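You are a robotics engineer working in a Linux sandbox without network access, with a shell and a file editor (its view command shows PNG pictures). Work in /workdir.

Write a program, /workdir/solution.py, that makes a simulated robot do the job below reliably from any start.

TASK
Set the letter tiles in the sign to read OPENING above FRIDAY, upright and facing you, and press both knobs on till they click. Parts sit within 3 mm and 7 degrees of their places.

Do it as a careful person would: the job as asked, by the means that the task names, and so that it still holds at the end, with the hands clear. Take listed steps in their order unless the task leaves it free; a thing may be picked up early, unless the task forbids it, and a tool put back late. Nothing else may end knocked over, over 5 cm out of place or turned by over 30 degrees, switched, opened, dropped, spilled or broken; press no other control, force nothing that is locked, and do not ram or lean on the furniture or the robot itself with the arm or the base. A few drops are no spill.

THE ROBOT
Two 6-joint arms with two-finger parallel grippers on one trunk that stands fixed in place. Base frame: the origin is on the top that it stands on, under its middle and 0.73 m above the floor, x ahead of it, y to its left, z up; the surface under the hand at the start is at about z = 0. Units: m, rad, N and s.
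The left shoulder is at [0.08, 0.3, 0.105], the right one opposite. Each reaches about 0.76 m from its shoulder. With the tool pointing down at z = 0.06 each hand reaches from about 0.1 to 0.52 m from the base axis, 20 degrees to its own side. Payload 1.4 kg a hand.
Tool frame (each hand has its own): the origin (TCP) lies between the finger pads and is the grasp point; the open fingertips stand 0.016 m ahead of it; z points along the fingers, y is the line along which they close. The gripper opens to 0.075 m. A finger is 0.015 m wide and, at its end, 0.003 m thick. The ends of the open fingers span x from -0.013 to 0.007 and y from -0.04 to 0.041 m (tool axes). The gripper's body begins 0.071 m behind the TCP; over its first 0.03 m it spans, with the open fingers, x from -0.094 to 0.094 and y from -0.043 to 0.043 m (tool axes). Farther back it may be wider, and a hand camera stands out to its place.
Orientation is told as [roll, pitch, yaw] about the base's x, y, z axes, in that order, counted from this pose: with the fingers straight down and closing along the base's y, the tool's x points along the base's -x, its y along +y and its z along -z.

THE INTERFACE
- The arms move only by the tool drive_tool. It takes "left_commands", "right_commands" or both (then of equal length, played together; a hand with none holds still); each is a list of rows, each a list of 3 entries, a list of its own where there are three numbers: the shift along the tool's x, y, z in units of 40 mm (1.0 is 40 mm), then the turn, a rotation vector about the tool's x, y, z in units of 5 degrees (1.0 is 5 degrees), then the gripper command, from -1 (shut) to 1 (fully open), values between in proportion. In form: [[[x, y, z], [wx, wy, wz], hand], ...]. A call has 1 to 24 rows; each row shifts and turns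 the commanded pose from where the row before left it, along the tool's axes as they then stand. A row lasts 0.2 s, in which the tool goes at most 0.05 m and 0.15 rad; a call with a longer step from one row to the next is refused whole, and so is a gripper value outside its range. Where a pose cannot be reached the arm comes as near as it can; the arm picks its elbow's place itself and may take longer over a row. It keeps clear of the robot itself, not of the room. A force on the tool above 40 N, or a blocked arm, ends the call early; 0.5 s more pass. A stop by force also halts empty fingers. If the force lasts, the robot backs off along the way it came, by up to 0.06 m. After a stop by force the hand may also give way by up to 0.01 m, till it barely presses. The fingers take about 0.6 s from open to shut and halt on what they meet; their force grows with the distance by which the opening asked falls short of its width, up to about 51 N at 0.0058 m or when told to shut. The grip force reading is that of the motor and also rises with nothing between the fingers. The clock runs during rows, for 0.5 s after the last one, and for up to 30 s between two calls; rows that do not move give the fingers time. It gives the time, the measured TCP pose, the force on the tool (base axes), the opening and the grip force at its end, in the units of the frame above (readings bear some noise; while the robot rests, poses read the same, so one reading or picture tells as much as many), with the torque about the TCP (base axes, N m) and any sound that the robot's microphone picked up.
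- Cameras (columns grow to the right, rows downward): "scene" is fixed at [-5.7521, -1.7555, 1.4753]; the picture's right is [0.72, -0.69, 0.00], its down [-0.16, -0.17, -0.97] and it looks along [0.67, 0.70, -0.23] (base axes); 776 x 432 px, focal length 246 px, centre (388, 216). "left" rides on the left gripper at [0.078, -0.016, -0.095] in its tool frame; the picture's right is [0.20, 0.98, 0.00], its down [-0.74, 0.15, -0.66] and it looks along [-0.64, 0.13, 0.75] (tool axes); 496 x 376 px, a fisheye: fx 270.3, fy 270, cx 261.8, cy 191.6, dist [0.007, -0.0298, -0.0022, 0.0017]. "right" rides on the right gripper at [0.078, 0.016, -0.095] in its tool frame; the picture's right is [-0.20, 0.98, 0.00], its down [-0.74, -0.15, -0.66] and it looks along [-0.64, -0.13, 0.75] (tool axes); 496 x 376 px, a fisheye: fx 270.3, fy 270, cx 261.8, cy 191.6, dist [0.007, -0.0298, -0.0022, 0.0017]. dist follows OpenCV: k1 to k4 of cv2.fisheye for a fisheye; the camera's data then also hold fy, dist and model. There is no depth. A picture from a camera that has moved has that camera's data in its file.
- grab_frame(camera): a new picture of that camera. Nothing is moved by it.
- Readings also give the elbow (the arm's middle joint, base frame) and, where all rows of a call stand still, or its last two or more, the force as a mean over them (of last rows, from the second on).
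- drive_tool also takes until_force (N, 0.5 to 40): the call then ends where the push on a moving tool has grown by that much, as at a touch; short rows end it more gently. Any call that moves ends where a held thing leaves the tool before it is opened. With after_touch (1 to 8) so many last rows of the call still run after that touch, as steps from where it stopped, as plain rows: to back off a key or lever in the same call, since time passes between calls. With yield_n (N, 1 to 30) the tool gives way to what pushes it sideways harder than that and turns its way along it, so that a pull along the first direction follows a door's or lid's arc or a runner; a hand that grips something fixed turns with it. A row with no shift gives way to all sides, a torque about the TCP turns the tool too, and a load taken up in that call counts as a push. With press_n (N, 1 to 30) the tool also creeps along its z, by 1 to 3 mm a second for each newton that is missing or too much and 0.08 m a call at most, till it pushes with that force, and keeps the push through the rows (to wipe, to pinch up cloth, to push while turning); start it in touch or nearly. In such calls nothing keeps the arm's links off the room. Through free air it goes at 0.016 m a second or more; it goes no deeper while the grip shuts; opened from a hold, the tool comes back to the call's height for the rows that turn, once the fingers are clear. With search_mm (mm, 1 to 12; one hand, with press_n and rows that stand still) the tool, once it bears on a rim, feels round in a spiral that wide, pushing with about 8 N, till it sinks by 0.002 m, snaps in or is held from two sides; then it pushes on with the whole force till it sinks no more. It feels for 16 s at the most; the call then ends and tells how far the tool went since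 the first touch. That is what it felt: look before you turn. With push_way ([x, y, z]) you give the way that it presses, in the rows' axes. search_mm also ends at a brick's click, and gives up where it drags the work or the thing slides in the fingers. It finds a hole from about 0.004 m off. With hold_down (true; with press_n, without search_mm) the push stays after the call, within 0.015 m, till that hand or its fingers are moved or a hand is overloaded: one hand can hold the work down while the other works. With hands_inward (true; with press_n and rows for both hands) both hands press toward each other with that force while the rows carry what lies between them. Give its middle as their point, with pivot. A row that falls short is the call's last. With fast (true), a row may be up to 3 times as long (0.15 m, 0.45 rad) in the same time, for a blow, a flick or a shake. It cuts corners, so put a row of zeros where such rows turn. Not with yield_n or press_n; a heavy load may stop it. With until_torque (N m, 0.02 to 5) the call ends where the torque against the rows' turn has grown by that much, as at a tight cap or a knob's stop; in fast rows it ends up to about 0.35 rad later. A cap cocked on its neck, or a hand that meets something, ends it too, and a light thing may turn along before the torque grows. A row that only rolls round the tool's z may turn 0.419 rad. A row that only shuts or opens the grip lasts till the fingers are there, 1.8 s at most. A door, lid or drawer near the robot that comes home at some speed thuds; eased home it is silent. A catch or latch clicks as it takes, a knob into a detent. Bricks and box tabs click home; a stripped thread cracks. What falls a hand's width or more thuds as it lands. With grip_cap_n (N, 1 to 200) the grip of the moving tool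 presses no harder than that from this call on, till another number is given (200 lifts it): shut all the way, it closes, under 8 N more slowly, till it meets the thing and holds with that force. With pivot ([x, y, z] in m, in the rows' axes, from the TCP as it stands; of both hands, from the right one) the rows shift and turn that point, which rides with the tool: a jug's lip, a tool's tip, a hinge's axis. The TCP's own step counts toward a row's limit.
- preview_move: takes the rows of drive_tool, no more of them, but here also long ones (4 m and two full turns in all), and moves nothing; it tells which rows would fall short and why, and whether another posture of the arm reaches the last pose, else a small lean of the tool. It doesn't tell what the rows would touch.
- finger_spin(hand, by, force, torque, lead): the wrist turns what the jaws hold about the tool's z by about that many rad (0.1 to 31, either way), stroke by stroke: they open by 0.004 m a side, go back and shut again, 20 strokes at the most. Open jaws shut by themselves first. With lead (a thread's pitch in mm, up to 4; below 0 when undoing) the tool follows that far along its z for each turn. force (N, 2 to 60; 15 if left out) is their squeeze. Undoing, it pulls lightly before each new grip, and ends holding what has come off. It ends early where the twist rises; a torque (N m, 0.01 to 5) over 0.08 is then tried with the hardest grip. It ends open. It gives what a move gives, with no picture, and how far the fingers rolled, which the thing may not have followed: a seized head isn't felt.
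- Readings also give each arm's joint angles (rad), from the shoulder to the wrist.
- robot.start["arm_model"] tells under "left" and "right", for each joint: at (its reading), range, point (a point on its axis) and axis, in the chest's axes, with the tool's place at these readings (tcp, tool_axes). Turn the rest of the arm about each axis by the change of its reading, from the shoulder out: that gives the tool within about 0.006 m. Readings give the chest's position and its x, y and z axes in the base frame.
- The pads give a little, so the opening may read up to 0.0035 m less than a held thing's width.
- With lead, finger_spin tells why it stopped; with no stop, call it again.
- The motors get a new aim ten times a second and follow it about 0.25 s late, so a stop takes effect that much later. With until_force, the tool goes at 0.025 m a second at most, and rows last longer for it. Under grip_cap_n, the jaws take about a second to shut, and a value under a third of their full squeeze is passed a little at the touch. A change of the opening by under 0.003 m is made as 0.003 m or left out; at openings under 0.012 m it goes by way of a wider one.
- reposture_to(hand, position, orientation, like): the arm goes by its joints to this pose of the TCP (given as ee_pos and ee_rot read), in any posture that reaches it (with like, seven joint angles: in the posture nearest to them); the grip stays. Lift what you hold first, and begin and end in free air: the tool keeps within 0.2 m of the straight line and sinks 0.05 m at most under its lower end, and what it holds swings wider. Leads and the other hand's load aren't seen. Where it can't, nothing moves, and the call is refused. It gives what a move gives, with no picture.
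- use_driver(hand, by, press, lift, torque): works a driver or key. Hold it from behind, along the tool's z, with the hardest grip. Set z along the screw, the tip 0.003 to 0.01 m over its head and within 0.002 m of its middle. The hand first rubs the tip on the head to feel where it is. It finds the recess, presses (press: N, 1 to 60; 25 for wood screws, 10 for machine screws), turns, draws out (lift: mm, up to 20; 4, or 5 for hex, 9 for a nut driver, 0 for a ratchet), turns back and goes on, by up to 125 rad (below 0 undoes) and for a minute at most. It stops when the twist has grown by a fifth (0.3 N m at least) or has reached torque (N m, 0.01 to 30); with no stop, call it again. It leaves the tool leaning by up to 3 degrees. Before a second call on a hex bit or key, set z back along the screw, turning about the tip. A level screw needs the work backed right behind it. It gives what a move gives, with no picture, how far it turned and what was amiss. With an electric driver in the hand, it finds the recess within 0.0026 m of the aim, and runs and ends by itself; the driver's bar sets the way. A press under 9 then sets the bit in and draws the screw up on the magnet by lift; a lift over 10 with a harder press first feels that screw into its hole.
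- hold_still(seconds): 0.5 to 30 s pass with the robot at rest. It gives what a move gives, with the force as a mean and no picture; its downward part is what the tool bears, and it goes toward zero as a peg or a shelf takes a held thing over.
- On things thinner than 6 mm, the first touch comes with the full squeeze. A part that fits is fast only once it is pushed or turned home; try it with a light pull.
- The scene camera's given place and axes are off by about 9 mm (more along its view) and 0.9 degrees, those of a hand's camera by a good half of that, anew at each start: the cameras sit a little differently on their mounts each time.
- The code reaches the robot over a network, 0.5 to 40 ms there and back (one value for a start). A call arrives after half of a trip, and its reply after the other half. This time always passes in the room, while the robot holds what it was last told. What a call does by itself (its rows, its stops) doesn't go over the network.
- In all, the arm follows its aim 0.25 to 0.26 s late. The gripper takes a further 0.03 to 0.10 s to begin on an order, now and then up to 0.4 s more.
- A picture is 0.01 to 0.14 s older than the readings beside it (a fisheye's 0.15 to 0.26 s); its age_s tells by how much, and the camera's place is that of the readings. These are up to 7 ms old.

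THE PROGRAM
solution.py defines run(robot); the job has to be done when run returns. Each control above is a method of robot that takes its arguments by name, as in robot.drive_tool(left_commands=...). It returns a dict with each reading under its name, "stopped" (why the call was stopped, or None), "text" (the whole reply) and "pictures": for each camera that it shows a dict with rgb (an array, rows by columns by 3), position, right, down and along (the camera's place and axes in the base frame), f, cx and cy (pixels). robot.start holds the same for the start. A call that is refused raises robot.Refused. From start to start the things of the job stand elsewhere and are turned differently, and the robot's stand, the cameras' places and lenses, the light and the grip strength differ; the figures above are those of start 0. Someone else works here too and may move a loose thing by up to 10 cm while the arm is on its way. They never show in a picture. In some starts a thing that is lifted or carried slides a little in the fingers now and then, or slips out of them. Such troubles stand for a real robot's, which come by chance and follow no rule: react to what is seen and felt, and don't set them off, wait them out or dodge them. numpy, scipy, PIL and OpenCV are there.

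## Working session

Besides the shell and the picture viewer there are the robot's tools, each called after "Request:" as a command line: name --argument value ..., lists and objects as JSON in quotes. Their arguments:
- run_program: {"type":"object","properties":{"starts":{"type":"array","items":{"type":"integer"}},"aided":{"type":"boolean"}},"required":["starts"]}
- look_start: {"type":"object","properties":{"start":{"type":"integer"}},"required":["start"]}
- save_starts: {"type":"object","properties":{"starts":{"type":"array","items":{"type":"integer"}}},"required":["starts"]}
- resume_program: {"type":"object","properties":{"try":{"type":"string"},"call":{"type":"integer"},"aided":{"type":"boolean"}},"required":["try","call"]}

Start 0 reads:
clock: 0.0
left_ee_pos: [0.3983, 0.2936, 0.1099]
left_ee_rot: [-0.014, 0.002, 0.005]
left_wrist_force: [1.2, 0.3, 0.0]
left_wrist_torque: [0.01, -0.02, 0.0]
left_opening: 0.075
left_gripper_force: 0.1
left_joint angles: [0.01, 0.433, 0.0, 1.358, 1.354, 1.557, 0.014]
left_elbow: [0.1911, 0.2991, 0.3449]
right_ee_pos: [0.3981, -0.2937, 0.1282]
right_ee_rot: [0.012, 0.0, -0.005]
right_wrist_force: [-0.4, 0.4, 0.8]
right_wrist_torque: [0.01, 0.0, 0.0]
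right_opening: 0.075
right_gripper_force: 0.1
right_joint angles: [0.01, 0.433, 0.0, 1.283, 1.424, 1.559, 0.016]
right_elbow: [0.191, -0.2991, 0.3449]
chest position: [0.0, -0.0001, 0.105]
chest axes: [[1.0, 0.0, 0.0], [0.0, 1.0, 0.0], [0.0, 0.0, 1.0]]
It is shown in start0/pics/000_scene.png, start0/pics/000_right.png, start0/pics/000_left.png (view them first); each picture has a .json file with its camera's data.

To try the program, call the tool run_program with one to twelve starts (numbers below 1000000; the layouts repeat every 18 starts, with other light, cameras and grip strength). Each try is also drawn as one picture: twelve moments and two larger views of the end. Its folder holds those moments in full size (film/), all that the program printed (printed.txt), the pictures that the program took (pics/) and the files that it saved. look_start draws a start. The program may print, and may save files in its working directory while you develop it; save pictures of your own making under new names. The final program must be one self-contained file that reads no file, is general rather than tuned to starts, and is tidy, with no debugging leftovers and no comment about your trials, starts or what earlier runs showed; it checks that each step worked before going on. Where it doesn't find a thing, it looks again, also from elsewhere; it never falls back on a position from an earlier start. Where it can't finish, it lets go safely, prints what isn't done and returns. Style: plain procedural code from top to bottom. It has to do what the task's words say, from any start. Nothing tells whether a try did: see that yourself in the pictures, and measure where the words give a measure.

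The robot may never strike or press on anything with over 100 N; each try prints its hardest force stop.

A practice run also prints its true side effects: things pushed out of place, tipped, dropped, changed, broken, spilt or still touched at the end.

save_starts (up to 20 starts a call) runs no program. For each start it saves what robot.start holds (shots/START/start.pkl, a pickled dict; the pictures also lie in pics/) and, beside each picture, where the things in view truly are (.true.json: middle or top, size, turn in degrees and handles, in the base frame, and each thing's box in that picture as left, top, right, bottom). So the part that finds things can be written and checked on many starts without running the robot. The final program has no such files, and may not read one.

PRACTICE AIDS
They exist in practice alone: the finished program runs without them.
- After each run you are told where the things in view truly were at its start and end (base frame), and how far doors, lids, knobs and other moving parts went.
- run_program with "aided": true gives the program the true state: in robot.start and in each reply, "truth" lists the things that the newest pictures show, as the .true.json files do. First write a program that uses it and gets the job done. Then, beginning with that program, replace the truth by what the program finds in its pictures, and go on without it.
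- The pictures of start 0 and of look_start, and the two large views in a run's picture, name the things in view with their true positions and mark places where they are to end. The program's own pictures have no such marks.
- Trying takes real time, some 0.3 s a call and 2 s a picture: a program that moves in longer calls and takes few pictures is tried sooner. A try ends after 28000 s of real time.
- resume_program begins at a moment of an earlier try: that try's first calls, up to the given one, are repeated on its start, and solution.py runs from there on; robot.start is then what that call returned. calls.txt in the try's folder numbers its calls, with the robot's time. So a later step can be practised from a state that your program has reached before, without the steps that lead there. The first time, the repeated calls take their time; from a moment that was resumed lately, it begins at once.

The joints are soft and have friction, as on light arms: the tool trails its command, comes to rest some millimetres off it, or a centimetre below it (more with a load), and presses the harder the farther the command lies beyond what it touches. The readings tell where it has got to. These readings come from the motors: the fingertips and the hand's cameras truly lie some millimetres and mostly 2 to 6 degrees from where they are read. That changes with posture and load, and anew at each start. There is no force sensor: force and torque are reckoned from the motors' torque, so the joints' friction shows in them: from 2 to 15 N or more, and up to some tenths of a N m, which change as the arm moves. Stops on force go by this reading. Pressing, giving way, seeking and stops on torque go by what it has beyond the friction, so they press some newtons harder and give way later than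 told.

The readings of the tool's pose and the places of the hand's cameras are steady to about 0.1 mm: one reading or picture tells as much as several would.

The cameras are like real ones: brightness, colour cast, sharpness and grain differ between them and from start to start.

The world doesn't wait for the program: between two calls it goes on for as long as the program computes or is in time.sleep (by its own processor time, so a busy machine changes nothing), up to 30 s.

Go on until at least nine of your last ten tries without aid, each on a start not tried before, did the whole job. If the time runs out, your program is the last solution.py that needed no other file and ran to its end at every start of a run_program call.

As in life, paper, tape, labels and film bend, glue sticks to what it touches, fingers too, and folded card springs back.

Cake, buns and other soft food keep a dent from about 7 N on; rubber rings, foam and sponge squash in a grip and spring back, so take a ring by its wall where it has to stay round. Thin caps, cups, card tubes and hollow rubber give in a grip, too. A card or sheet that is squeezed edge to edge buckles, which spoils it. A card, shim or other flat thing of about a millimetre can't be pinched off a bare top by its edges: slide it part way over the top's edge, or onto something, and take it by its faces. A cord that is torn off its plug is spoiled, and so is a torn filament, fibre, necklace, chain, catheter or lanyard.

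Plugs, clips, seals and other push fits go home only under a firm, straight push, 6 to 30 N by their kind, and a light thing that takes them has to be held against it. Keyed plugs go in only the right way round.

```bash
cd /workdir && ls -laR . | head -50 && for f in start0/pics/*.json; do echo $f; cat $f; echo; done; nproc; free -g; python3 -c "import cv2, scipy, numpy, PIL; print(cv2.__version__, scipy.__version__, numpy.__version__, PIL.__version__)"; python3 --version; pip list 2>/dev/null
```

```text
.:
total 16
drwxr-xr-x  4 agent agent 4096 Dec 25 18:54 .
drwxr-xr-x 22 root  root  4096 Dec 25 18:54 ..
drwxr-xr-x  2 agent agent 4096 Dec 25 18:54 pics
drwxr-xr-x  3 agent agent 4096 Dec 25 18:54 start0

./pics:
total 8
drwxr-xr-x 2 agent agent 4096 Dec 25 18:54 .
drwxr-xr-x 4 agent agent 4096 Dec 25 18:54 ..

./start0:
total 12
drwxr-xr-x 3 agent agent 4096 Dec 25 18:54 .
drwxr-xr-x 4 agent agent 4096 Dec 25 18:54 ..
drwxr-xr-x 2 agent agent 4096 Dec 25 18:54 pics

./start0/pics:
total 1008
drwxr-xr-x 2 agent agent   4096 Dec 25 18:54 .
drwxr-xr-x 3 agent agent   4096 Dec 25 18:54 ..
-rw-r--r-- 1 agent agent    273 Jan  1  1970 000_left.json
-rw-r--r-- 1 agent agent 205911 Jan  1  1970 000_left.png
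-rw-r--r-- 1 agent agent    275 Jan  1  1970 000_right.json
-rw-r--r-- 1 agent agent 268035 Jan  1  1970 000_right.png
-rw-r--r-- 1 agent agent    198 Jan  1  1970 000_scene.json
-rw-r--r-- 1 agent agent 532430 Jan  1  1970 000_scene.png
start0/pics/000_left.json
{"position": [0.32, 0.2775, 0.2047], "right": [-0.2084, 0.9779, -0.0141], "down": [0.7399, 0.1671, 0.6516], "along": [0.6396, 0.1253, -0.7584], "f": 270.3, "cx": 261.8, "cy": 191.6, "fy": 270.0, "dist": [0.007, -0.0298, -0.0022, 0.0017], "model": "fisheye", "age_s": 0.184}
start0/pics/000_right.json
{"position": [0.321, -0.2784, 0.2238], "right": [0.2068, 0.9783, 0.0116], "down": [0.7385, -0.1638, 0.6541], "along": [0.6419, -0.1266, -0.7563], "f": 270.3, "cx": 261.8, "cy": 191.6, "fy": 270.0, "dist": [0.007, -0.0298, -0.0022, 0.0017], "model": "fisheye", "age_s": 0.191}
start0/pics/000_scene.json
{"position": [-5.7521, -1.7555, 1.4753], "right": [0.721, -0.6929, 0.0], "down": [-0.161, -0.1675, -0.9726], "along": [0.6739, 0.7013, -0.2324], "f": 246.1, "cx": 388.0, "cy": 216.0, "age_s": 0.092}
2
               total        used        free      shared  buff/cache   available
Mem:               3           0           3           0           0           3
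Swap:              0           0           0
4.12.0 1.16.1 2.3.5 12.3.0
Python 3.13.15
```

View /workdir/start0/pics/000_scene.png

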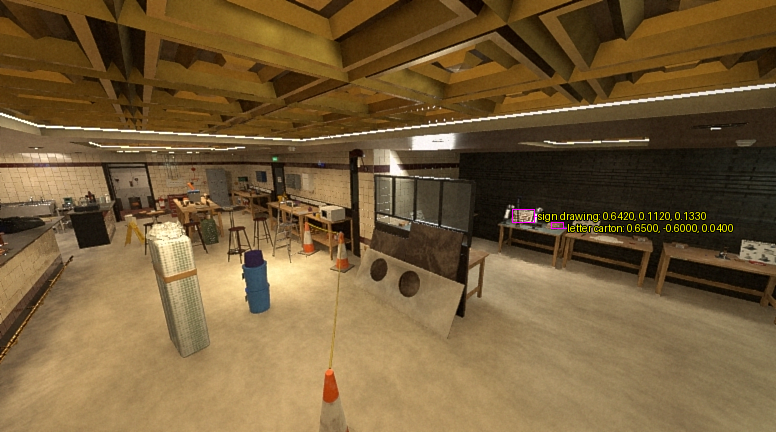

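View /workdir/start0/pics/000_right.png

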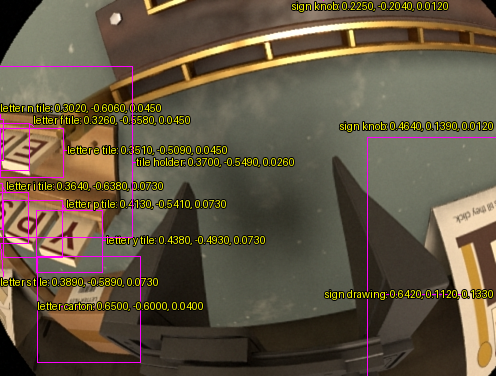

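View /workdir/start0/pics/000_left.png

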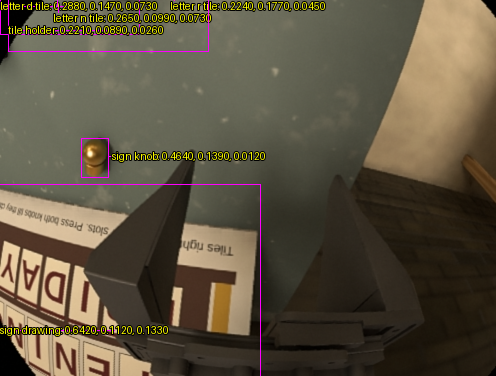

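Request:
save_starts --starts '[0,1,2,3,4,5,6,7,8,9,10,11,12,13,14,15,16,17]'

```text
shots/0: start.pkl, pics/000_scene.true.json, pics/000_right.true.json, pics/000_left.true.json
shots/1: start.pkl, pics/000_scene.true.json, pics/000_right.true.json, pics/000_left.true.json
shots/2: start.pkl, pics/000_scene.true.json, pics/000_right.true.json, pics/000_left.true.json
shots/3: start.pkl, pics/000_scene.true.json, pics/000_right.true.json, pics/000_left.true.json
shots/4: start.pkl, pics/000_scene.true.json, pics/000_right.true.json, pics/000_left.true.json
shots/5: start.pkl, pics/000_scene.true.json, pics/000_right.true.json, pics/000_left.true.json
shots/6: start.pkl, pics/000_scene.true.json, pics/000_right.true.json, pics/000_left.true.json
shots/7: start.pkl, pics/000_scene.true.json, pics/000_right.true.json, pics/000_left.true.json
shots/8: start.pkl, pics/000_scene.true.json, pics/000_right.true.json, pics/000_left.true.json
shots/9: start.pkl, pics/000_scene.true.json, pics/000_right.true.json, pics/000_left.true.json
shots/10: start.pkl, pics/000_scene.true.json, pics/000_right.true.json, pics/000_left.true.json
shots/11: start.pkl, pics/000_scene.true.json, pics/000_right.true.json, pics/000_left.true.json
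shots/12: start.pkl, pics/000_scene.true.json, pics/000_right.true.json, pics/000_left.true.json
shots/13: start.pkl, pics/000_scene.true.json, pics/000_right.true.json, pics/000_left.true.json
shots/14: start.pkl, pics/000_scene.true.json, pics/000_right.true.json, pics/000_left.true.json
shots/15: start.pkl, pics/000_scene.true.json, pics/000_right.true.json, pics/000_left.true.json
shots/16: start.pkl, pics/000_scene.true.json, pics/000_right.true.json, pics/000_left.true.json
start 17: the simulator could not run this start; take another
```

Request:
look_start --start 1

```text
clock: 0.0
left_ee_pos: [0.3977, 0.2945, 0.1299]
left_ee_rot: [-0.009, -0.007, 0.003]
left_wrist_force: [-0.5, 0.0, -0.4]
left_wrist_torque: [-0.03, 0.03, 0.0]
left_opening: 0.075
left_gripper_force: 0.1
left_joint angles: [0.01, 0.426, 0.0, 1.286, 1.424, 1.562, 0.014]
left_elbow: [0.1892, 0.2992, 0.3449]
right_ee_pos: [0.3979, -0.2945, 0.1245]
right_ee_rot: [0.012, 0.011, 0.007]
right_wrist_force: [-0.1, -0.2, -0.7]
right_wrist_torque: [0.01, 0.02, -0.02]
right_opening: 0.075
right_gripper_force: 0.1
right_joint angles: [0.01, 0.442, 0.0, 1.286, 1.424, 1.559, 0.002]
right_elbow: [0.193, -0.2989, 0.344]
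chest position: [0.0001, 0.0001, 0.1048]
chest axes: [[1.0, 0.0, 0.0], [0.0, 1.0, 0.0], [0.0, 0.0, 1.0]]
pictures: runs/002_start1/pics/000_scene.png, runs/002_start1/pics/000_right.png, runs/002_start1/pics/000_left.png
```

```bash
cd /workdir && ls -R shots/0 runs; for f in shots/0/pics/*.true.json; do echo $f; cat $f; echo; done; python3 -c "
import pickle
d=pickle.load(open('shots/0/start.pkl','rb'))
for k,v in d.items():
    if k=='pictures':
        for c,p in v.items(): print(c,{a:(b if a!='rgb' else b.shape) for a,b in p.items()})
    else: print(k,repr(v))
"
```

```text
runs:
002_start1

runs/002_start1:
pics

runs/002_start1/pics:
000_left.json
000_left.png
000_right.json
000_right.png
000_scene.json
000_scene.png

shots/0:
pics
start.pkl

shots/0/pics:
000_left.json
000_left.png
000_left.true.json
000_right.json
000_right.png
000_right.true.json
000_scene.json
000_scene.png
000_scene.true.json
shots/0/pics/000_left.true.json
{"time_s": 0.0, "things": [{"name": "letter d tile", "centre": [0.288, 0.147, 0.073], "size": [0.044, 0.009, 0.066], "yaw": -115.0, "tilt": 0, "foot_top_z": [0.04, 0.106], "box": [0, -83, 139, 34]}, {"name": "letter n tile", "centre": [0.265, 0.099, 0.073], "size": [0.044, 0.009, 0.066], "yaw": -115.0, "tilt": 0, "foot_top_z": [0.04, 0.106], "box": [53, -50, 64, -41]}, {"name": "letter r tile", "centre": [0.224, 0.177, 0.045], "size": [0.044, 0.009, 0.066], "yaw": -115.0, "tilt": 0, "foot_top_z": [0.012, 0.078], "box": [170, -94, 179, -90]}, {"name": "letter y tile", "centre": [0.438, -0.493, 0.073], "size": [0.044, 0.009, 0.066], "yaw": -117.0, "tilt": 0, "foot_top_z": [0.04, 0.106]}, {"name": "letter p tile", "centre": [0.413, -0.541, 0.073], "size": [0.044, 0.009, 0.066], "yaw": -117.0, "tilt": 0, "foot_top_z": [0.04, 0.106]}, {"name":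 "letter i tile", "centre": [0.364, -0.638, 0.073], "size": [0.044, 0.009, 0.066], "yaw": -117.0, "tilt": 0, "foot_top_z": [0.04, 0.106]}, {"name": "letter e tile", "centre": [0.351, -0.509, 0.045], "size": [0.044, 0.009, 0.066], "yaw": -117.0, "tilt": 0, "foot_top_z": [0.012, 0.078]}, {"name": "letter f tile", "centre": [0.326, -0.558, 0.045], "size": [0.044, 0.009, 0.066], "yaw": -117.0, "tilt": 0, "foot_top_z": [0.012, 0.078]}, {"name": "letter n tile", "centre": [0.302, -0.606, 0.045], "size": [0.044, 0.009, 0.066], "yaw": -117.0, "tilt": 0, "foot_top_z": [0.012, 0.078]}, {"name": "sign knob", "centre": [0.464, 0.139, 0.012], "size": [0.026, 0.025, 0.036], "yaw": -102.0, "tilt": 84, "foot_top_z": [-0.002, 0.026], "box": [81, 138, 108, 177]}, {"name": "sign knob", "centre": [0.225, -0.204, 0.012], "size": [0.026, 0.025, 0.036], "yaw": -161.0, "tilt": 84, "foot_top_z": [-0.002, 0.026]}, {"name": "tile holder", "centre": [0.221, 0.089, 0.026], "size": [0.22, 0.11, 0.052], "yaw": -115.0, "tilt": 0, "foot_top_z": [0.0, 0.052], "box": [8, -99, 208, 51]}, {"name": "tile holder", "centre": [0.37, -0.549, 0.026], "size": [0.22, 0.11, 0.052], "yaw": -117.0, "tilt": 0, "foot_top_z": [0.0, 0.052]}, {"name": "sign drawing", "centre": [0.642, 0.112, 0.133], "size": [0.42, 0.193, 0.265], "yaw": -87.0, "tilt": 0, "foot_top_z": [0.0, 0.265], "box": [-32, 184, 260, 476]}, {"name": "letter s tile", "centre": [0.389, -0.589, 0.073], "size": [0.044, 0.009, 0.066], "yaw": -117.0, "tilt": 0, "foot_top_z": [0.04, 0.106]}, {"name": "letter carton", "centre": [0.65, -0.6, 0.04], "size": [0.22, 0.14, 0.08], "yaw": -84.0, "tilt": 0, "foot_top_z": [0.0, 0.08]}]}
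shots/0/pics/000_right.true.json
{"time_s": 0.0, "things": [{"name": "letter d tile", "centre": [0.288, 0.147, 0.073], "size": [0.044, 0.009, 0.066], "yaw": -115.0, "tilt": 0, "foot_top_z": [0.04, 0.106]}, {"name": "letter n tile", "centre": [0.265, 0.099, 0.073], "size": [0.044, 0.009, 0.066], "yaw": -115.0, "tilt": 0, "foot_top_z": [0.04, 0.106]}, {"name": "letter r tile", "centre": [0.224, 0.177, 0.045], "size": [0.044, 0.009, 0.066], "yaw": -115.0, "tilt": 0, "foot_top_z": [0.012, 0.078]}, {"name": "letter y tile", "centre": [0.438, -0.493, 0.073], "size": [0.044, 0.009, 0.066], "yaw": -117.0, "tilt": 0, "foot_top_z": [0.04, 0.106], "box": [36, 210, 102, 272]}, {"name": "letter p tile", "centre": [0.413, -0.541, 0.073], "size": [0.044, 0.009, 0.066], "yaw": -117.0, "tilt": 0, "foot_top_z": [0.04, 0.106], "box": [3, 200, 62, 257]}, {"name": "letter i tile", "centre": [0.364, -0.638, 0.073], "size": [0.044, 0.009, 0.066], "yaw": -117.0, "tilt": 0, "foot_top_z": [0.04, 0.106], "box": [-32, 183, 2, 229]}, {"name": "letter e tile", "centre": [0.351, -0.509, 0.045], "size": [0.044, 0.009, 0.066], "yaw": -117.0, "tilt": 0, "foot_top_z": [0.012, 0.078], "box": [0, 128, 63, 177]}, {"name": "letter f tile", "centre": [0.326, -0.558, 0.045], "size": [0.044, 0.009, 0.066], "yaw": -117.0, "tilt": 0, "foot_top_z": [0.012, 0.078], "box": [-24, 123, 29, 170]}, {"name": "letter n tile", "centre": [0.302, -0.606, 0.045], "size": [0.044, 0.009, 0.066], "yaw": -117.0, "tilt": 0, "foot_top_z": [0.012, 0.078], "box": [-31, 119, 3, 160]}, {"name": "sign knob", "centre": [0.464, 0.139, 0.012], "size": [0.026, 0.025, 0.036], "yaw": -102.0, "tilt": 84, "foot_top_z": [-0.002, 0.026], "box": [536, 112, 553, 145]}, {"name": "sign knob", "centre": [0.225, -0.204, 0.012], "size": [0.026, 0.025, 0.036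], "yaw": -161.0, "tilt": 84, "foot_top_z": [-0.002, 0.026], "box": [292, -101, 355, -65]}, {"name": "tile holder", "centre": [0.221, 0.089, 0.026], "size": [0.22, 0.11, 0.052], "yaw": -115.0, "tilt": 0, "foot_top_z": [0.0, 0.052]}, {"name": "tile holder", "centre": [0.37, -0.549, 0.026], "size": [0.22, 0.11, 0.052], "yaw": -117.0, "tilt": 0, "foot_top_z": [0.0, 0.052], "box": [-24, 66, 132, 237]}, {"name": "sign drawing", "centre": [0.642, 0.112, 0.133], "size": [0.42, 0.193, 0.265], "yaw": -87.0, "tilt": 0, "foot_top_z": [0.0, 0.265], "box": [367, 137, 555, 453]}, {"name": "letter s tile", "centre": [0.389, -0.589, 0.073], "size": [0.044, 0.009, 0.066], "yaw": -117.0, "tilt": 0, "foot_top_z": [0.04, 0.106], "box": [-21, 192, 28, 243]}, {"name": "letter carton", "centre": [0.65, -0.6, 0.04], "size": [0.22, 0.14, 0.08], "yaw": -84.0, "tilt": 0, "foot_top_z": [0.0, 0.08], "box": [37, 256, 140, 362]}]}
shots/0/pics/000_scene.true.json
{"time_s": 0.0, "things": [{"name": "letter d tile", "centre": [0.288, 0.147, 0.073], "size": [0.044, 0.009, 0.066], "yaw": -115.0, "tilt": 0, "foot_top_z": [0.04, 0.106]}, {"name": "letter n tile", "centre": [0.265, 0.099, 0.073], "size": [0.044, 0.009, 0.066], "yaw": -115.0, "tilt": 0, "foot_top_z": [0.04, 0.106]}, {"name": "letter r tile", "centre": [0.224, 0.177, 0.045], "size": [0.044, 0.009, 0.066], "yaw": -115.0, "tilt": 0, "foot_top_z": [0.012, 0.078]}, {"name": "letter y tile", "centre": [0.438, -0.493, 0.073], "size": [0.044, 0.009, 0.066], "yaw": -117.0, "tilt": 0, "foot_top_z": [0.04, 0.106]}, {"name": "letter p tile", "centre": [0.413, -0.541, 0.073], "size": [0.044, 0.009, 0.066], "yaw": -117.0, "tilt": 0, "foot_top_z": [0.04, 0.106]}, {"name": "letter i tile", "centre": [0.364, -0.638, 0.073], "size": [0.044, 0.009, 0.066], "yaw":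 -117.0, "tilt": 0, "foot_top_z": [0.04, 0.106]}, {"name": "letter e tile", "centre": [0.351, -0.509, 0.045], "size": [0.044, 0.009, 0.066], "yaw": -117.0, "tilt": 0, "foot_top_z": [0.012, 0.078]}, {"name": "letter f tile", "centre": [0.326, -0.558, 0.045], "size": [0.044, 0.009, 0.066], "yaw": -117.0, "tilt": 0, "foot_top_z": [0.012, 0.078]}, {"name": "letter n tile", "centre": [0.302, -0.606, 0.045], "size": [0.044, 0.009, 0.066], "yaw": -117.0, "tilt": 0, "foot_top_z": [0.012, 0.078]}, {"name": "sign knob", "centre": [0.464, 0.139, 0.012], "size": [0.026, 0.025, 0.036], "yaw": -102.0, "tilt": 84, "foot_top_z": [-0.002, 0.026]}, {"name": "sign knob", "centre": [0.225, -0.204, 0.012], "size": [0.026, 0.025, 0.036], "yaw": -161.0, "tilt": 84, "foot_top_z": [-0.002, 0.026]}, {"name": "tile holder", "centre": [0.221, 0.089, 0.026], "size": [0.22, 0.11, 0.052], "yaw": -115.0, "tilt": 0, "foot_top_z": [0.0, 0.052]}, {"name": "tile holder", "centre": [0.37, -0.549, 0.026], "size": [0.22, 0.11, 0.052], "yaw": -117.0, "tilt": 0, "foot_top_z": [0.0, 0.052]}, {"name": "sign drawing", "centre": [0.642, 0.112, 0.133], "size": [0.42, 0.193, 0.265], "yaw": -87.0, "tilt": 0, "foot_top_z": [0.0, 0.265], "box": [512, 209, 534, 222]}, {"name": "letter s tile", "centre": [0.389, -0.589, 0.073], "size": [0.044, 0.009, 0.066], "yaw": -117.0, "tilt": 0, "foot_top_z": [0.04, 0.106]}, {"name": "letter carton", "centre": [0.65, -0.6, 0.04], "size": [0.22, 0.14, 0.08], "yaw": -84.0, "tilt": 0, "foot_top_z": [0.0, 0.08], "box": [551, 222, 563, 228]}]}
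stopped None
text 'clock: 0.0\nleft_ee_pos: [0.3983, 0.2936, 0.1099]\nleft_ee_rot: [-0.014, 0.002, 0.005]\nleft_wrist_force: [1.2, 0.3, 0.0]\nleft_wrist_torque: [0.01, -0.02, 0.0]\nleft_opening: 0.075\nleft_gripper_force: 0.1\nleft_joint angles: [0.01, 0.433, 0.0, 1.358, 1.354, 1.557, 0.014]\nleft_elbow: [0.1911, 0.2991, 0.3449]\nright_ee_pos: [0.3981, -0.2937, 0.1282]\nright_ee_rot: [0.012, 0.0, -0.005]\nright_wrist_force: [-0.4, 0.4, 0.8]\nright_wrist_torque: [0.01, 0.0, 0.0]\nright_opening: 0.075\nright_gripper_force: 0.1\nright_joint angles: [0.01, 0.433, 0.0, 1.283, 1.424, 1.559, 0.016]\nright_elbow: [0.191, -0.2991, 0.3449]\nchest position: [0.0, -0.0001, 0.105]\nchest axes: [[1.0, 0.0, 0.0], [0.0, 1.0, 0.0], [0.0, 0.0, 1.0]]'
clock 0.0
left_ee_pos [0.3983, 0.2936, 0.1099]
left_ee_rot [-0.014, 0.002, 0.005]
left_wrist_force [1.2, 0.3, 0.0]
left_wrist_torque [0.01, -0.02, 0.0]
left_opening 0.075
left_gripper_force 0.1
left_joint angles [0.01, 0.433, 0.0, 1.358, 1.354, 1.557, 0.014]
left_elbow [0.1911, 0.2991, 0.3449]
right_ee_pos [0.3981, -0.2937, 0.1282]
right_ee_rot [0.012, 0.0, -0.005]
right_wrist_force [-0.4, 0.4, 0.8]
right_wrist_torque [0.01, 0.0, 0.0]
right_opening 0.075
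right_gripper_force 0.1
right_joint angles [0.01, 0.433, 0.0, 1.283, 1.424, 1.559, 0.016]
right_elbow [0.191, -0.2991, 0.3449]
chest position [0.0, -0.0001, 0.105]
chest axes [[1.0, 0.0, 0.0], [0.0, 1.0, 0.0], [0.0, 0.0, 1.0]]
scene {'position': array([-5.7521, -1.7555,  1.4753]), 'right': array([ 0.721 , -0.6929,  0.    ]), 'down': array([-0.161 , -0.1675, -0.9726]), 'along': array([ 0.6739,  0.7013, -0.2324]), 'f': 246.1, 'cx': 388.0, 'cy': 216.0, 'age_s': 0.092, 'rgb': (432, 776, 3)}
right {'position': array([ 0.321 , -0.2784,  0.2238]), 'right': array([0.2068, 0.9783, 0.0116]), 'down': array([ 0.7385, -0.1638,  0.6541]), 'along': array([ 0.6419, -0.1266, -0.7563]), 'f': 270.3, 'cx': 261.8, 'cy': 191.6, 'fy': 270.0, 'dist': array([ 0.007 , -0.0298, -0.0022,  0.0017]), 'model': 'fisheye', 'age_s': 0.191, 'rgb': (376, 496, 3)}
left {'position': array([0.32  , 0.2775, 0.2047]), 'right': array([-0.2084,  0.9779, -0.0141]), 'down': array([0.7399, 0.1671, 0.6516]), 'along': array([ 0.6396,  0.1253, -0.7584]), 'f': 270.3, 'cx': 261.8, 'cy': 191.6, 'fy': 270.0, 'dist': array([ 0.007 , -0.0298, -0.0022,  0.0017]), 'model': 'fisheye', 'age_s': 0.184, 'rgb': (376, 496, 3)}
arm_model {'left': {'at': [0.00995, 0.43249, 0.0, 1.35717, 1.3542, 1.55614, 0.01484], 'range': [[-2.58309, 3.01942], [-1.53589, 2.05949], [0.0, 0.0], [0.03491, 3.05433], [-1.53589, 1.53589], [0.03491, 3.10669], [-2.05949, 2.05949]], 'point': [[0.06, 0.3, -0.0409], [0.08, 0.2998, 0.0], [0.08, 0.2998, 0.0], [0.1907, 0.2987, 0.2397], [0.4428, 0.2962, 0.2451], [0.4822, 0.2958, 0.171], [0.4426, 0.2957, 0.1358]], 'axis': [[0.0, 0.0, -1.0], [0.0099, 1.0, 0.0], [0.0, 0.0, 0.0], [0.0099, 1.0, 0.0], [0.0099, 1.0, 0.0], [1.0, -0.0099, -0.0023], [0.0024, 0.0146, 0.9999]], 'slides': [False, False, False, False, False, False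, False], 'tcp': [0.3983, 0.2936, 0.0049], 'tool_axes': [[-1.0, -0.0048, 0.0025], [-0.0048, 0.9999, -0.0145], [-0.0024, -0.0146, -0.9999]]}, 'right': {'at': [0.01082, 0.43337, 0.0, 1.28334, 1.42471, 1.5584, 0.01571], 'range': [[-2.58309, 3.01942], [-1.53589, 2.05949], [0.0, 0.0], [0.03491, 3.05433], [-1.53589, 1.53589], [0.03491, 3.10669], [-2.05949, 2.05949]], 'point': [[0.06, -0.3, -0.0409], [0.08, -0.2998, 0.0], [0.08, -0.2998, 0.0], [0.1908, -0.2986, 0.2396], [0.4419, -0.2958, 0.2634], [0.4815, -0.2954, 0.1894], [0.442, -0.2954, 0.1541]], 'axis': [[0.0, 0.0, 1.0], [-0.0109, 0.9999, 0.0], [0.0, 0.0, 0.0], [-0.0109, 0.9999, 0.0], [-0.0109, 0.9999, 0.0], [-0.9999, -0.0109, -0.0003], [0.0002, 0.0125, -0.9999]], 'slides': [False, False, False, False, False, False, False], 'tcp': [0.398, -0.2936, 0.0231], 'tool_axes': [[-1.0, 0.0048, -0.0001], [0.0048, 0.9999, 0.0125], [0.0002, 0.0125, -0.9999]]}}
```

View /workdir/runs/002_start1/pics/000_right.png

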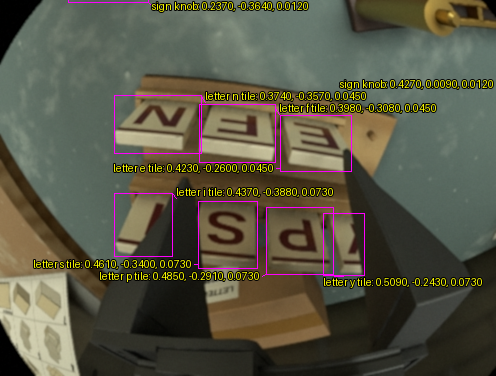

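View /workdir/runs/002_start1/pics/000_left.png

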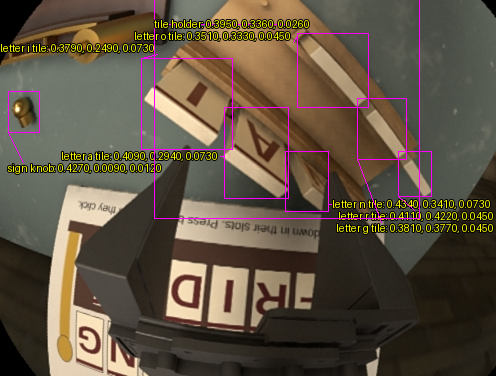

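View /workdir/runs/002_start1/pics/000_scene.png

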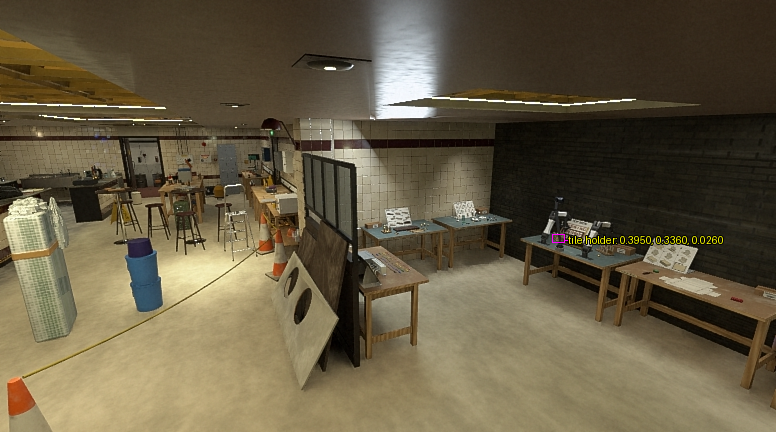

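```bash
cd /workdir && python3 -c "
import json,glob
for s in range(17):
    th={}
    for c in ['scene','left','right']:
        for t in json.load(open(f'shots/{s}/pics/000_{c}.true.json'))['things']:
            th[(t['name'],tuple(t['centre']))]=t
    print('START',s, json.load(open(f'shots/{s}/pics/000_scene.json'))['position'])
    for t in th.values():
        print('   ',t['name'],t['centre'],t['size'] if 'letter' not in t['name'] or 'carton' in t['name'] else '',t['yaw'],t['tilt'],{k:v for k,v in t.items() if k not in ('name','centre','size','yaw','tilt','box','foot_top_z')} or '')
"
```

```text
START 0 [-5.7521, -1.7555, 1.4753]
    letter d tile [0.288, 0.147, 0.073]  -115.0 0 
    letter n tile [0.265, 0.099, 0.073]  -115.0 0 
    letter r tile [0.224, 0.177, 0.045]  -115.0 0 
    letter y tile [0.438, -0.493, 0.073]  -117.0 0 
    letter p tile [0.413, -0.541, 0.073]  -117.0 0 
    letter i tile [0.364, -0.638, 0.073]  -117.0 0 
    letter e tile [0.351, -0.509, 0.045]  -117.0 0 
    letter f tile [0.326, -0.558, 0.045]  -117.0 0 
    letter n tile [0.302, -0.606, 0.045]  -117.0 0 
    sign knob [0.464, 0.139, 0.012] [0.026, 0.025, 0.036] -102.0 84 
    sign knob [0.225, -0.204, 0.012] [0.026, 0.025, 0.036] -161.0 84 
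    tile holder [0.221, 0.089, 0.026] [0.22, 0.11, 0.052] -115.0 0 
    tile holder [0.37, -0.549, 0.026] [0.22, 0.11, 0.052] -117.0 0 
    sign drawing [0.642, 0.112, 0.133] [0.42, 0.193, 0.265] -87.0 0 
    letter s tile [0.389, -0.589, 0.073]  -117.0 0 
    letter carton [0.65, -0.6, 0.04] [0.22, 0.14, 0.08] -84.0 0 
START 1 [-3.8004, -2.8291, 1.4601]
    letter n tile [0.434, 0.341, 0.073]  -124.0 11 
    letter a tile [0.409, 0.294, 0.073]  -124.0 0 
    letter i tile [0.379, 0.249, 0.073]  -124.0 0 
    letter r tile [0.411, 0.422, 0.045]  -124.0 0 
    letter g tile [0.381, 0.377, 0.045]  -124.0 0 
    letter o tile [0.351, 0.333, 0.045]  -124.0 0 
    letter y tile [0.509, -0.243, 0.073]  -117.0 0 
    letter p tile [0.485, -0.291, 0.073]  -117.0 0 
    letter i tile [0.437, -0.388, 0.073]  -117.0 0 
    letter e tile [0.423, -0.26, 0.045]  -117.0 0 
    letter f tile [0.398, -0.308, 0.045]  -117.0 0 
    letter n tile [0.374, -0.357, 0.045]  -117.0 0 
    sign knob [0.427, 0.009, 0.012] [0.026, 0.025, 0.036] -77.0 84 
    sign knob [0.237, -0.364, 0.012] [0.026, 0.025, 0.036] -68.0 84 
    letter s tile [0.461, -0.34, 0.073]  -117.0 0 
    tile holder [0.395, 0.336, 0.026] [0.22, 0.11, 0.052] -124.0 0 
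START 2 [-4.2824, -2.4869, 1.4254]
    letter d tile [0.301, 0.33, 0.073]  -94.0 0 
    letter n tile [0.296, 0.275, 0.073]  -95.0 0 
    letter a tile [0.292, 0.221, 0.073]  -95.0 0 
    letter i tile [0.287, 0.168, 0.073]  -95.0 0 
    letter r tile [0.23, 0.335, 0.045]  -95.0 0 
    letter g tile [0.226, 0.281, 0.045]  -95.0 0 
    letter o tile [0.222, 0.227, 0.045]  -95.0 0 
    letter y tile [0.28, -0.401, 0.073]  -80.0 0 
    letter p tile [0.289, -0.454, 0.073]  -80.0 0 
    letter i tile [0.307, -0.56, 0.073]  -80.0 0 
    letter e tile [0.22, -0.466, 0.045]  -80.0 0 
    letter f tile [0.229, -0.519, 0.045]  -80.0 0 
    letter n tile [0.238, -0.572, 0.045]  -80.0 0 
    sign knob [0.334, 0.43, 0.012] [0.026, 0.025, 0.036] -45.0 84 
    letter s tile [0.298, -0.507, 0.073]  -80.0 0 
    tile holder [0.259, -0.487, 0.026] [0.22, 0.11, 0.052] -80.0 0 
START 3 [-3.5721, -2.59, 1.2144]
    letter d tile [0.291, 0.331, 0.073]  -98.0 0 
    letter n tile [0.283, 0.277, 0.073]  -98.0 0 
    letter a tile [0.275, 0.224, 0.073]  -98.0 0 
    letter i tile [0.267, 0.17, 0.073]  -98.0 0 
    letter r tile [0.222, 0.341, 0.045]  -98.0 0 
    letter g tile [0.214, 0.288, 0.045]  -98.0 0 
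    letter y tile [0.373, -0.424, 0.073]  -117.0 0 
    letter p tile [0.349, -0.472, 0.073]  -117.0 0 
    letter i tile [0.301, -0.569, 0.073]  -117.0 0 
    letter e tile [0.286, -0.441, 0.045]  -117.0 0 
    letter f tile [0.262, -0.489, 0.045]  -117.0 0 
    letter n tile [0.238, -0.538, 0.045]  -117.0 0 
    sign knob [0.44, 0.229, 0.012] [0.026, 0.025, 0.036] -144.0 84 
    letter s tile [0.325, -0.521, 0.073]  -117.0 0 
    tile holder [0.305, -0.481, 0.026] [0.22, 0.11, 0.052] -117.0 0 
    tile holder [0.245, 0.256, 0.026] [0.22, 0.11, 0.052] -98.0 0 
START 4 [-0.0852, -0.0142, 0.6205]
    letter d tile [0.349, 0.382, 0.073]  -54.0 0 
    letter n tile [0.38, 0.338, 0.073]  -54.0 0 
    letter a tile [0.412, 0.294, 0.073]  -54.0 0 
    letter i tile [0.439, 0.249, 0.073]  -54.0 8 
    letter r tile [0.292, 0.341, 0.045]  -54.0 0 
    letter g tile [0.324, 0.297, 0.045]  -54.0 0 
    letter o tile [0.355, 0.253, 0.045]  -54.0 0 
    letter y tile [0.436, -0.403, 0.073]  -85.0 0 
    letter p tile [0.44, -0.457, 0.073]  -85.0 0 
    letter i tile [0.449, -0.564, 0.073]  -85.0 0 
    letter e tile [0.37, -0.463, 0.045]  -85.0 0 
    letter f tile [0.375, -0.516, 0.045]  -85.0 0 
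    letter n tile [0.379, -0.57, 0.045]  -85.0 0 
    sign knob [0.212, 0.0, 0.012] [0.026, 0.025, 0.036] -75.0 84 
    sign knob [0.298, -0.262, 0.024] [0.026, 0.025, 0.036] -33.0 84 
    tile holder [0.368, 0.295, 0.026] [0.22, 0.11, 0.052] -54.0 0 
START 5 [-0.0897, -0.0101, 0.6156]
    letter d tile [0.274, 0.311, 0.073]  -105.0 0 
    letter n tile [0.26, 0.259, 0.073]  -105.0 0 
    letter a tile [0.246, 0.207, 0.073]  -105.0 0 
    letter i tile [0.232, 0.155, 0.073]  -105.0 0 
    letter r tile [0.207, 0.329, 0.045]  -105.0 0 
    letter g tile [0.193, 0.277, 0.045]  -105.0 0 
    letter o tile [0.178, 0.225, 0.045]  -105.0 0 
    letter y tile [0.324, -0.368, 0.073]  -76.0 0 
    letter p tile [0.342, -0.418, 0.073]  -76.0 11 
    letter i tile [0.364, -0.525, 0.073]  -76.0 0 
    letter e tile [0.27, -0.437, 0.045]  -76.0 0 
    letter f tile [0.283, -0.49, 0.045]  -76.0 0 
    letter n tile [0.296, -0.542, 0.045]  -76.0 0 
    sign knob [0.223, -0.024, 0.012] [0.026, 0.025, 0.036] -122.0 84 
    sign knob [0.375, -0.611, 0.012] [0.026, 0.025, 0.036] -100.0 84 
    tile holder [0.219, 0.242, 0.026] [0.22, 0.11, 0.052] -105.0 0 
START 6 [-0.0874, 0.0236, 0.6208]
    letter d tile [0.291, 0.66, 0.073]  -94.0 0 
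    letter n tile [0.287, 0.606, 0.073]  -94.0 0 
    letter a tile [0.283, 0.552, 0.073]  -94.0 0 
    letter i tile [0.279, 0.498, 0.073]  -94.0 0 
    letter r tile [0.221, 0.665, 0.045]  -94.0 0 
    letter g tile [0.217, 0.611, 0.045]  -94.0 0 
    letter o tile [0.213, 0.557, 0.045]  -94.0 0 
    letter y tile [0.481, -0.127, 0.073]  -125.0 0 
    letter p tile [0.45, -0.171, 0.073]  -125.0 0 
    letter i tile [0.387, -0.259, 0.073]  -125.0 0 
    letter e tile [0.392, -0.131, 0.045]  -125.0 0 
    letter f tile [0.361, -0.175, 0.045]  -125.0 0 
    letter n tile [0.33, -0.219, 0.045]  -125.0 0 
    sign knob [0.414, 0.401, 0.012] [0.026, 0.025, 0.036] 21.0 84 
    sign knob [0.417, 0.173, 0.012] [0.026, 0.025, 0.036] 41.0 84 
    letter s tile [0.418, -0.215, 0.073]  -125.0 0 
START 7 [-0.0856, -0.0179, 0.6209]
    letter d tile [0.439, 0.353, 0.073]  -87.0 0 
    letter n tile [0.441, 0.299, 0.073]  -87.0 0 
    letter a tile [0.444, 0.247, 0.073]  -87.0 0 
    letter i tile [0.446, 0.192, 0.073]  -87.0 0 
    letter r tile [0.369, 0.35, 0.045]  -87.0 0 
    letter g tile [0.371, 0.296, 0.045]  -87.0 0 
    letter o tile [0.374, 0.242, 0.045]  -87.0 0 
    letter y tile [0.287, -0.417, 0.073]  -93.0 0 
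    letter p tile [0.285, -0.471, 0.073]  -93.0 0 
    letter i tile [0.28, -0.579, 0.073]  -93.0 0 
    letter e tile [0.215, -0.468, 0.045]  -93.0 0 
    letter f tile [0.213, -0.522, 0.045]  -93.0 0 
    letter n tile [0.21, -0.576, 0.045]  -93.0 0 
    sign knob [0.332, 0.143, 0.012] [0.026, 0.025, 0.036] 147.0 84 
    sign knob [0.401, -0.241, 0.012] [0.026, 0.025, 0.036] -25.0 84 
    tile holder [0.408, 0.271, 0.026] [0.22, 0.11, 0.052] -87.0 0 
START 8 [-0.0815, -0.0211, 0.6263]
    letter d tile [0.295, 0.146, 0.073]  -120.0 0 
    letter n tile [0.267, 0.099, 0.073]  -120.0 0 
    letter a tile [0.24, 0.053, 0.073]  -120.0 0 
    letter i tile [0.213, 0.006, 0.073]  -120.0 0 
    letter r tile [0.234, 0.181, 0.045]  -120.0 0 
    letter g tile [0.207, 0.135, 0.045]  -120.0 0 
    letter o tile [0.18, 0.088, 0.045]  -120.0 0 
    letter y tile [0.342, -0.473, 0.073]  -101.0 0 
    letter p tile [0.332, -0.526, 0.073]  -101.0 0 
    letter i tile [0.31, -0.631, 0.073]  -101.0 0 
    letter e tile [0.263, -0.512, 0.045]  -101.0 0 
    letter f tile [0.252, -0.565, 0.045]  -101.0 0 
    letter n tile [0.242, -0.618, 0.045]  -101.0 0 
    sign knob [0.338, 0.294, 0.012] [0.026, 0.025, 0.036] -133.0 84 
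    sign drawing [0.542, 0.146, 0.133] [0.42, 0.193, 0.265] -97.0 0 
    tile holder [0.223, 0.094, 0.026] [0.22, 0.11, 0.052] -120.0 0 
START 9 [-0.076, -0.0325, 0.6386]
    letter d tile [0.407, 0.202, 0.073]  -108.0 0 
    letter n tile [0.39, 0.151, 0.073]  -108.0 0 
    letter a tile [0.374, 0.099, 0.073]  -108.0 0 
    letter i tile [0.357, 0.048, 0.073]  -108.0 0 
    letter r tile [0.341, 0.224, 0.045]  -108.0 0 
    letter g tile [0.324, 0.172, 0.045]  -108.0 0 
    letter o tile [0.307, 0.121, 0.045]  -108.0 0 
    letter y tile [0.394, -0.501, 0.073]  -119.0 0 
    letter p tile [0.367, -0.548, 0.073]  -119.0 0 
    letter i tile [0.315, -0.642, 0.073]  -119.0 0 
    letter e tile [0.306, -0.514, 0.045]  -119.0 0 
    letter f tile [0.28, -0.561, 0.045]  -119.0 0 
    letter n tile [0.254, -0.608, 0.045]  -119.0 0 
    sign knob [0.224, -0.115, 0.012] [0.026, 0.025, 0.036] 44.0 84 
    sign knob [0.377, -0.319, 0.012] [0.026, 0.025, 0.036] 20.0 84 
    tile holder [0.349, 0.136, 0.026] [0.22, 0.11, 0.052] -108.0 0 
START 10 [-0.0877, -0.0145, 0.6182]
    letter d tile [0.318, 0.28, 0.073]  -127.0 0 
    letter n tile [0.285, 0.237, 0.073]  -127.0 0 
    letter a tile [0.253, 0.194, 0.073]  -127.0 0 
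    letter i tile [0.22, 0.151, 0.073]  -127.0 0 
    letter r tile [0.262, 0.322, 0.045]  -127.0 0 
    letter g tile [0.23, 0.279, 0.045]  -127.0 0 
    letter o tile [0.197, 0.236, 0.045]  -127.0 0 
    letter y tile [0.261, -0.458, 0.073]  -70.0 0 
    letter p tile [0.279, -0.509, 0.073]  -70.0 0 
    letter i tile [0.316, -0.61, 0.073]  -70.0 0 
    letter e tile [0.214, -0.533, 0.045]  -70.0 0 
    letter f tile [0.232, -0.583, 0.045]  -70.0 0 
    letter n tile [0.25, -0.634, 0.045]  -70.0 0 
    sign knob [0.429, 0.025, 0.012] [0.026, 0.025, 0.036] 14.0 84 
    sign knob [0.398, -0.255, 0.012] [0.026, 0.025, 0.036] 114.0 84 
    tile holder [0.241, 0.236, 0.026] [0.22, 0.11, 0.052] -127.0 0 
START 11 [-0.0615, -0.0057, 0.6556]
    letter d tile [0.479, 0.297, 0.073]  -104.0 0 
    letter n tile [0.466, 0.245, 0.073]  -104.0 0 
    letter a tile [0.453, 0.192, 0.073]  -104.0 0 
    letter i tile [0.44, 0.14, 0.073]  -104.0 0 
    letter r tile [0.411, 0.314, 0.045]  -104.0 0 
    letter g tile [0.398, 0.261, 0.045]  -104.0 0 
    letter o tile [0.385, 0.209, 0.045]  -104.0 0 
    letter y tile [0.471, -0.253, 0.073]  -83.0 0 
    letter p tile [0.477, -0.307, 0.073]  -83.0 0 
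    letter i tile [0.489, -0.414, 0.073]  -83.0 0 
    letter e tile [0.407, -0.315, 0.045]  -83.0 0 
    letter f tile [0.413, -0.369, 0.045]  -83.0 0 
    letter n tile [0.42, -0.422, 0.045]  -83.0 0 
    sign knob [0.416, 0.039, 0.012] [0.026, 0.025, 0.036] 5.0 84 
    sign knob [0.428, -0.579, 0.012] [0.026, 0.025, 0.036] -161.0 84 
    tile holder [0.425, 0.227, 0.026] [0.22, 0.11, 0.052] -104.0 0 
START 12 [-0.0829, -0.0181, 0.6239]
    letter d tile [0.381, 0.195, 0.073]  -111.0 0 
    letter n tile [0.362, 0.144, 0.073]  -111.0 0 
    letter a tile [0.342, 0.094, 0.073]  -111.0 0 
    letter i tile [0.323, 0.043, 0.073]  -111.0 0 
    letter r tile [0.316, 0.22, 0.045]  -111.0 0 
    letter g tile [0.296, 0.169, 0.045]  -111.0 0 
    letter o tile [0.277, 0.119, 0.045]  -111.0 0 
    letter y tile [0.214, -0.452, 0.073]  -88.0 0 
    letter p tile [0.216, -0.506, 0.073]  -88.0 0 
    letter i tile [0.219, -0.614, 0.073]  -88.0 0 
    letter e tile [0.146, -0.508, 0.045]  -88.0 0 
    letter f tile [0.147, -0.562, 0.045]  -88.0 0 
    letter n tile [0.149, -0.616, 0.045]  -88.0 0 
    sign knob [0.213, 0.315, 0.012] [0.026, 0.025, 0.036] 16.0 84 
    sign knob [0.324, -0.438, 0.012] [0.026, 0.025, 0.036] 101.0 84 
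    sign drawing [0.538, 0.148, 0.133] [0.42, 0.193, 0.265] -94.0 0 
START 13 [-0.0794, -0.025, 0.6302]
    letter d tile [0.342, 0.227, 0.073]  -108.0 0 
    letter n tile [0.325, 0.176, 0.073]  -108.0 0 
    letter a tile [0.309, 0.125, 0.073]  -108.0 0 
    letter i tile [0.292, 0.073, 0.073]  -108.0 0 
    letter r tile [0.275, 0.249, 0.045]  -108.0 0 
    letter g tile [0.259, 0.197, 0.045]  -108.0 0 
    letter o tile [0.242, 0.146, 0.045]  -108.0 0 
    letter y tile [0.503, -0.467, 0.073]  -100.0 0 
    letter p tile [0.494, -0.52, 0.073]  -100.0 0 
    letter i tile [0.475, -0.627, 0.073]  -100.0 0 
    letter e tile [0.425, -0.508, 0.045]  -100.0 0 
    letter f tile [0.415, -0.561, 0.045]  -100.0 0 
    letter n tile [0.406, -0.614, 0.045]  -100.0 0 
    sign knob [0.39, -0.176, 0.012] [0.026, 0.025, 0.036] -141.0 84 
    sign knob [0.311, -0.296, 0.024] [0.026, 0.025, 0.036] -21.0 84 
    tile holder [0.284, 0.161, 0.026] [0.22, 0.11, 0.052] -108.0 0 
START 14 [-3.9921, -2.8509, 1.2474]
    letter d tile [0.466, 0.42, 0.073]  -87.0 0 
    letter n tile [0.468, 0.366, 0.073]  -87.0 0 
    letter a tile [0.471, 0.312, 0.073]  -87.0 0 
    letter i tile [0.473, 0.258, 0.073]  -87.0 0 
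    letter r tile [0.396, 0.417, 0.045]  -87.0 0 
    letter g tile [0.398, 0.363, 0.045]  -87.0 0 
    letter o tile [0.401, 0.309, 0.045]  -87.0 0 
    letter y tile [0.525, -0.218, 0.073]  -110.0 0 
    letter p tile [0.506, -0.268, 0.073]  -110.0 0 
    letter i tile [0.469, -0.37, 0.073]  -110.0 0 
    letter e tile [0.44, -0.244, 0.045]  -110.0 0 
    letter f tile [0.422, -0.295, 0.045]  -110.0 0 
    letter n tile [0.403, -0.345, 0.045]  -110.0 0 
    sign knob [0.367, 0.218, 0.012] [0.026, 0.025, 0.036] -82.0 84 
    letter s tile [0.487, -0.319, 0.073]  -110.0 0 
    tile holder [0.434, 0.337, 0.026] [0.22, 0.11, 0.052] -87.0 0 
START 15 [-0.0885, 0.0242, 0.6198]
    letter d tile [0.302, 0.658, 0.073]  -92.0 0 
    letter n tile [0.301, 0.604, 0.073]  -92.0 0 
    letter a tile [0.299, 0.55, 0.073]  -92.0 0 
    letter i tile [0.297, 0.497, 0.073]  -92.0 0 
    letter r tile [0.232, 0.661, 0.045]  -92.0 0 
    letter g tile [0.231, 0.607, 0.045]  -92.0 0 
    letter o tile [0.229, 0.553, 0.045]  -92.0 0 
    letter y tile [0.279, -0.076, 0.073]  -67.0 0 
    letter p tile [0.3, -0.126, 0.073]  -67.0 0 
    letter i tile [0.342, -0.225, 0.073]  -67.0 0 
    letter e tile [0.235, -0.153, 0.045]  -67.0 0 
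    letter f tile [0.256, -0.203, 0.045]  -67.0 0 
    letter n tile [0.277, -0.252, 0.045]  -67.0 0 
    sign knob [0.445, 0.213, 0.012] [0.026, 0.025, 0.036] -138.0 84 
    sign knob [0.472, -0.062, 0.012] [0.026, 0.025, 0.036] -108.0 84 
    letter s tile [0.321, -0.175, 0.073]  -67.0 0 
START 16 [-0.0834, 0.0028, 0.6211]
    letter d tile [0.402, 0.428, 0.073]  -82.0 0 
    letter n tile [0.409, 0.374, 0.073]  -82.0 0 
    letter a tile [0.411, 0.32, 0.073]  -82.0 11 
    letter i tile [0.424, 0.268, 0.073]  -82.0 0 
    letter r tile [0.333, 0.418, 0.045]  -82.0 0 
    letter g tile [0.34, 0.365, 0.045]  -82.0 0 
    letter o tile [0.347, 0.311, 0.045]  -82.0 0 
    letter y tile [0.509, -0.196, 0.073]  -126.0 0 
    letter p tile [0.477, -0.24, 0.073]  -126.0 0 
    letter i tile [0.41, -0.325, 0.073]  -126.0 11 
    letter e tile [0.421, -0.199, 0.045]  -126.0 0 
    letter f tile [0.389, -0.243, 0.045]  -126.0 0 
    letter n tile [0.358, -0.287, 0.045]  -126.0 0 
    sign knob [0.344, 0.497, 0.012] [0.026, 0.025, 0.036] -140.0 84 
    sign knob [0.313, 0.008, 0.024] [0.026, 0.025, 0.036] -5.0 84 
    letter s tile [0.446, -0.284, 0.073]  -126.0 0 
```

```bash
cd /workdir && mkdir -p v && python3 -c "
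import cv2,numpy as np
for part,ss in enumerate([range(0,6),range(6,12),range(12,17)]):
    ims=[]
    for s in ss:
        l=cv2.imread(f'shots/{s}/pics/000_left.png');r=cv2.imread(f'shots/{s}/pics/000_right.png')
        im=np.hstack([l[::-1,::-1],r[::-1,::-1]]).copy()
        cv2.putText(im,str(s),(10,30),0,1,(0,255,255),2)
        ims.append(im)
    while len(ims)<6: ims.append(0*ims[0])
    cv2.imwrite(f'v/ov{part}.png',np.vstack([np.hstack(ims[i:i+2]) for i in (0,2,4)]))
"
```

```text
(no output)
```

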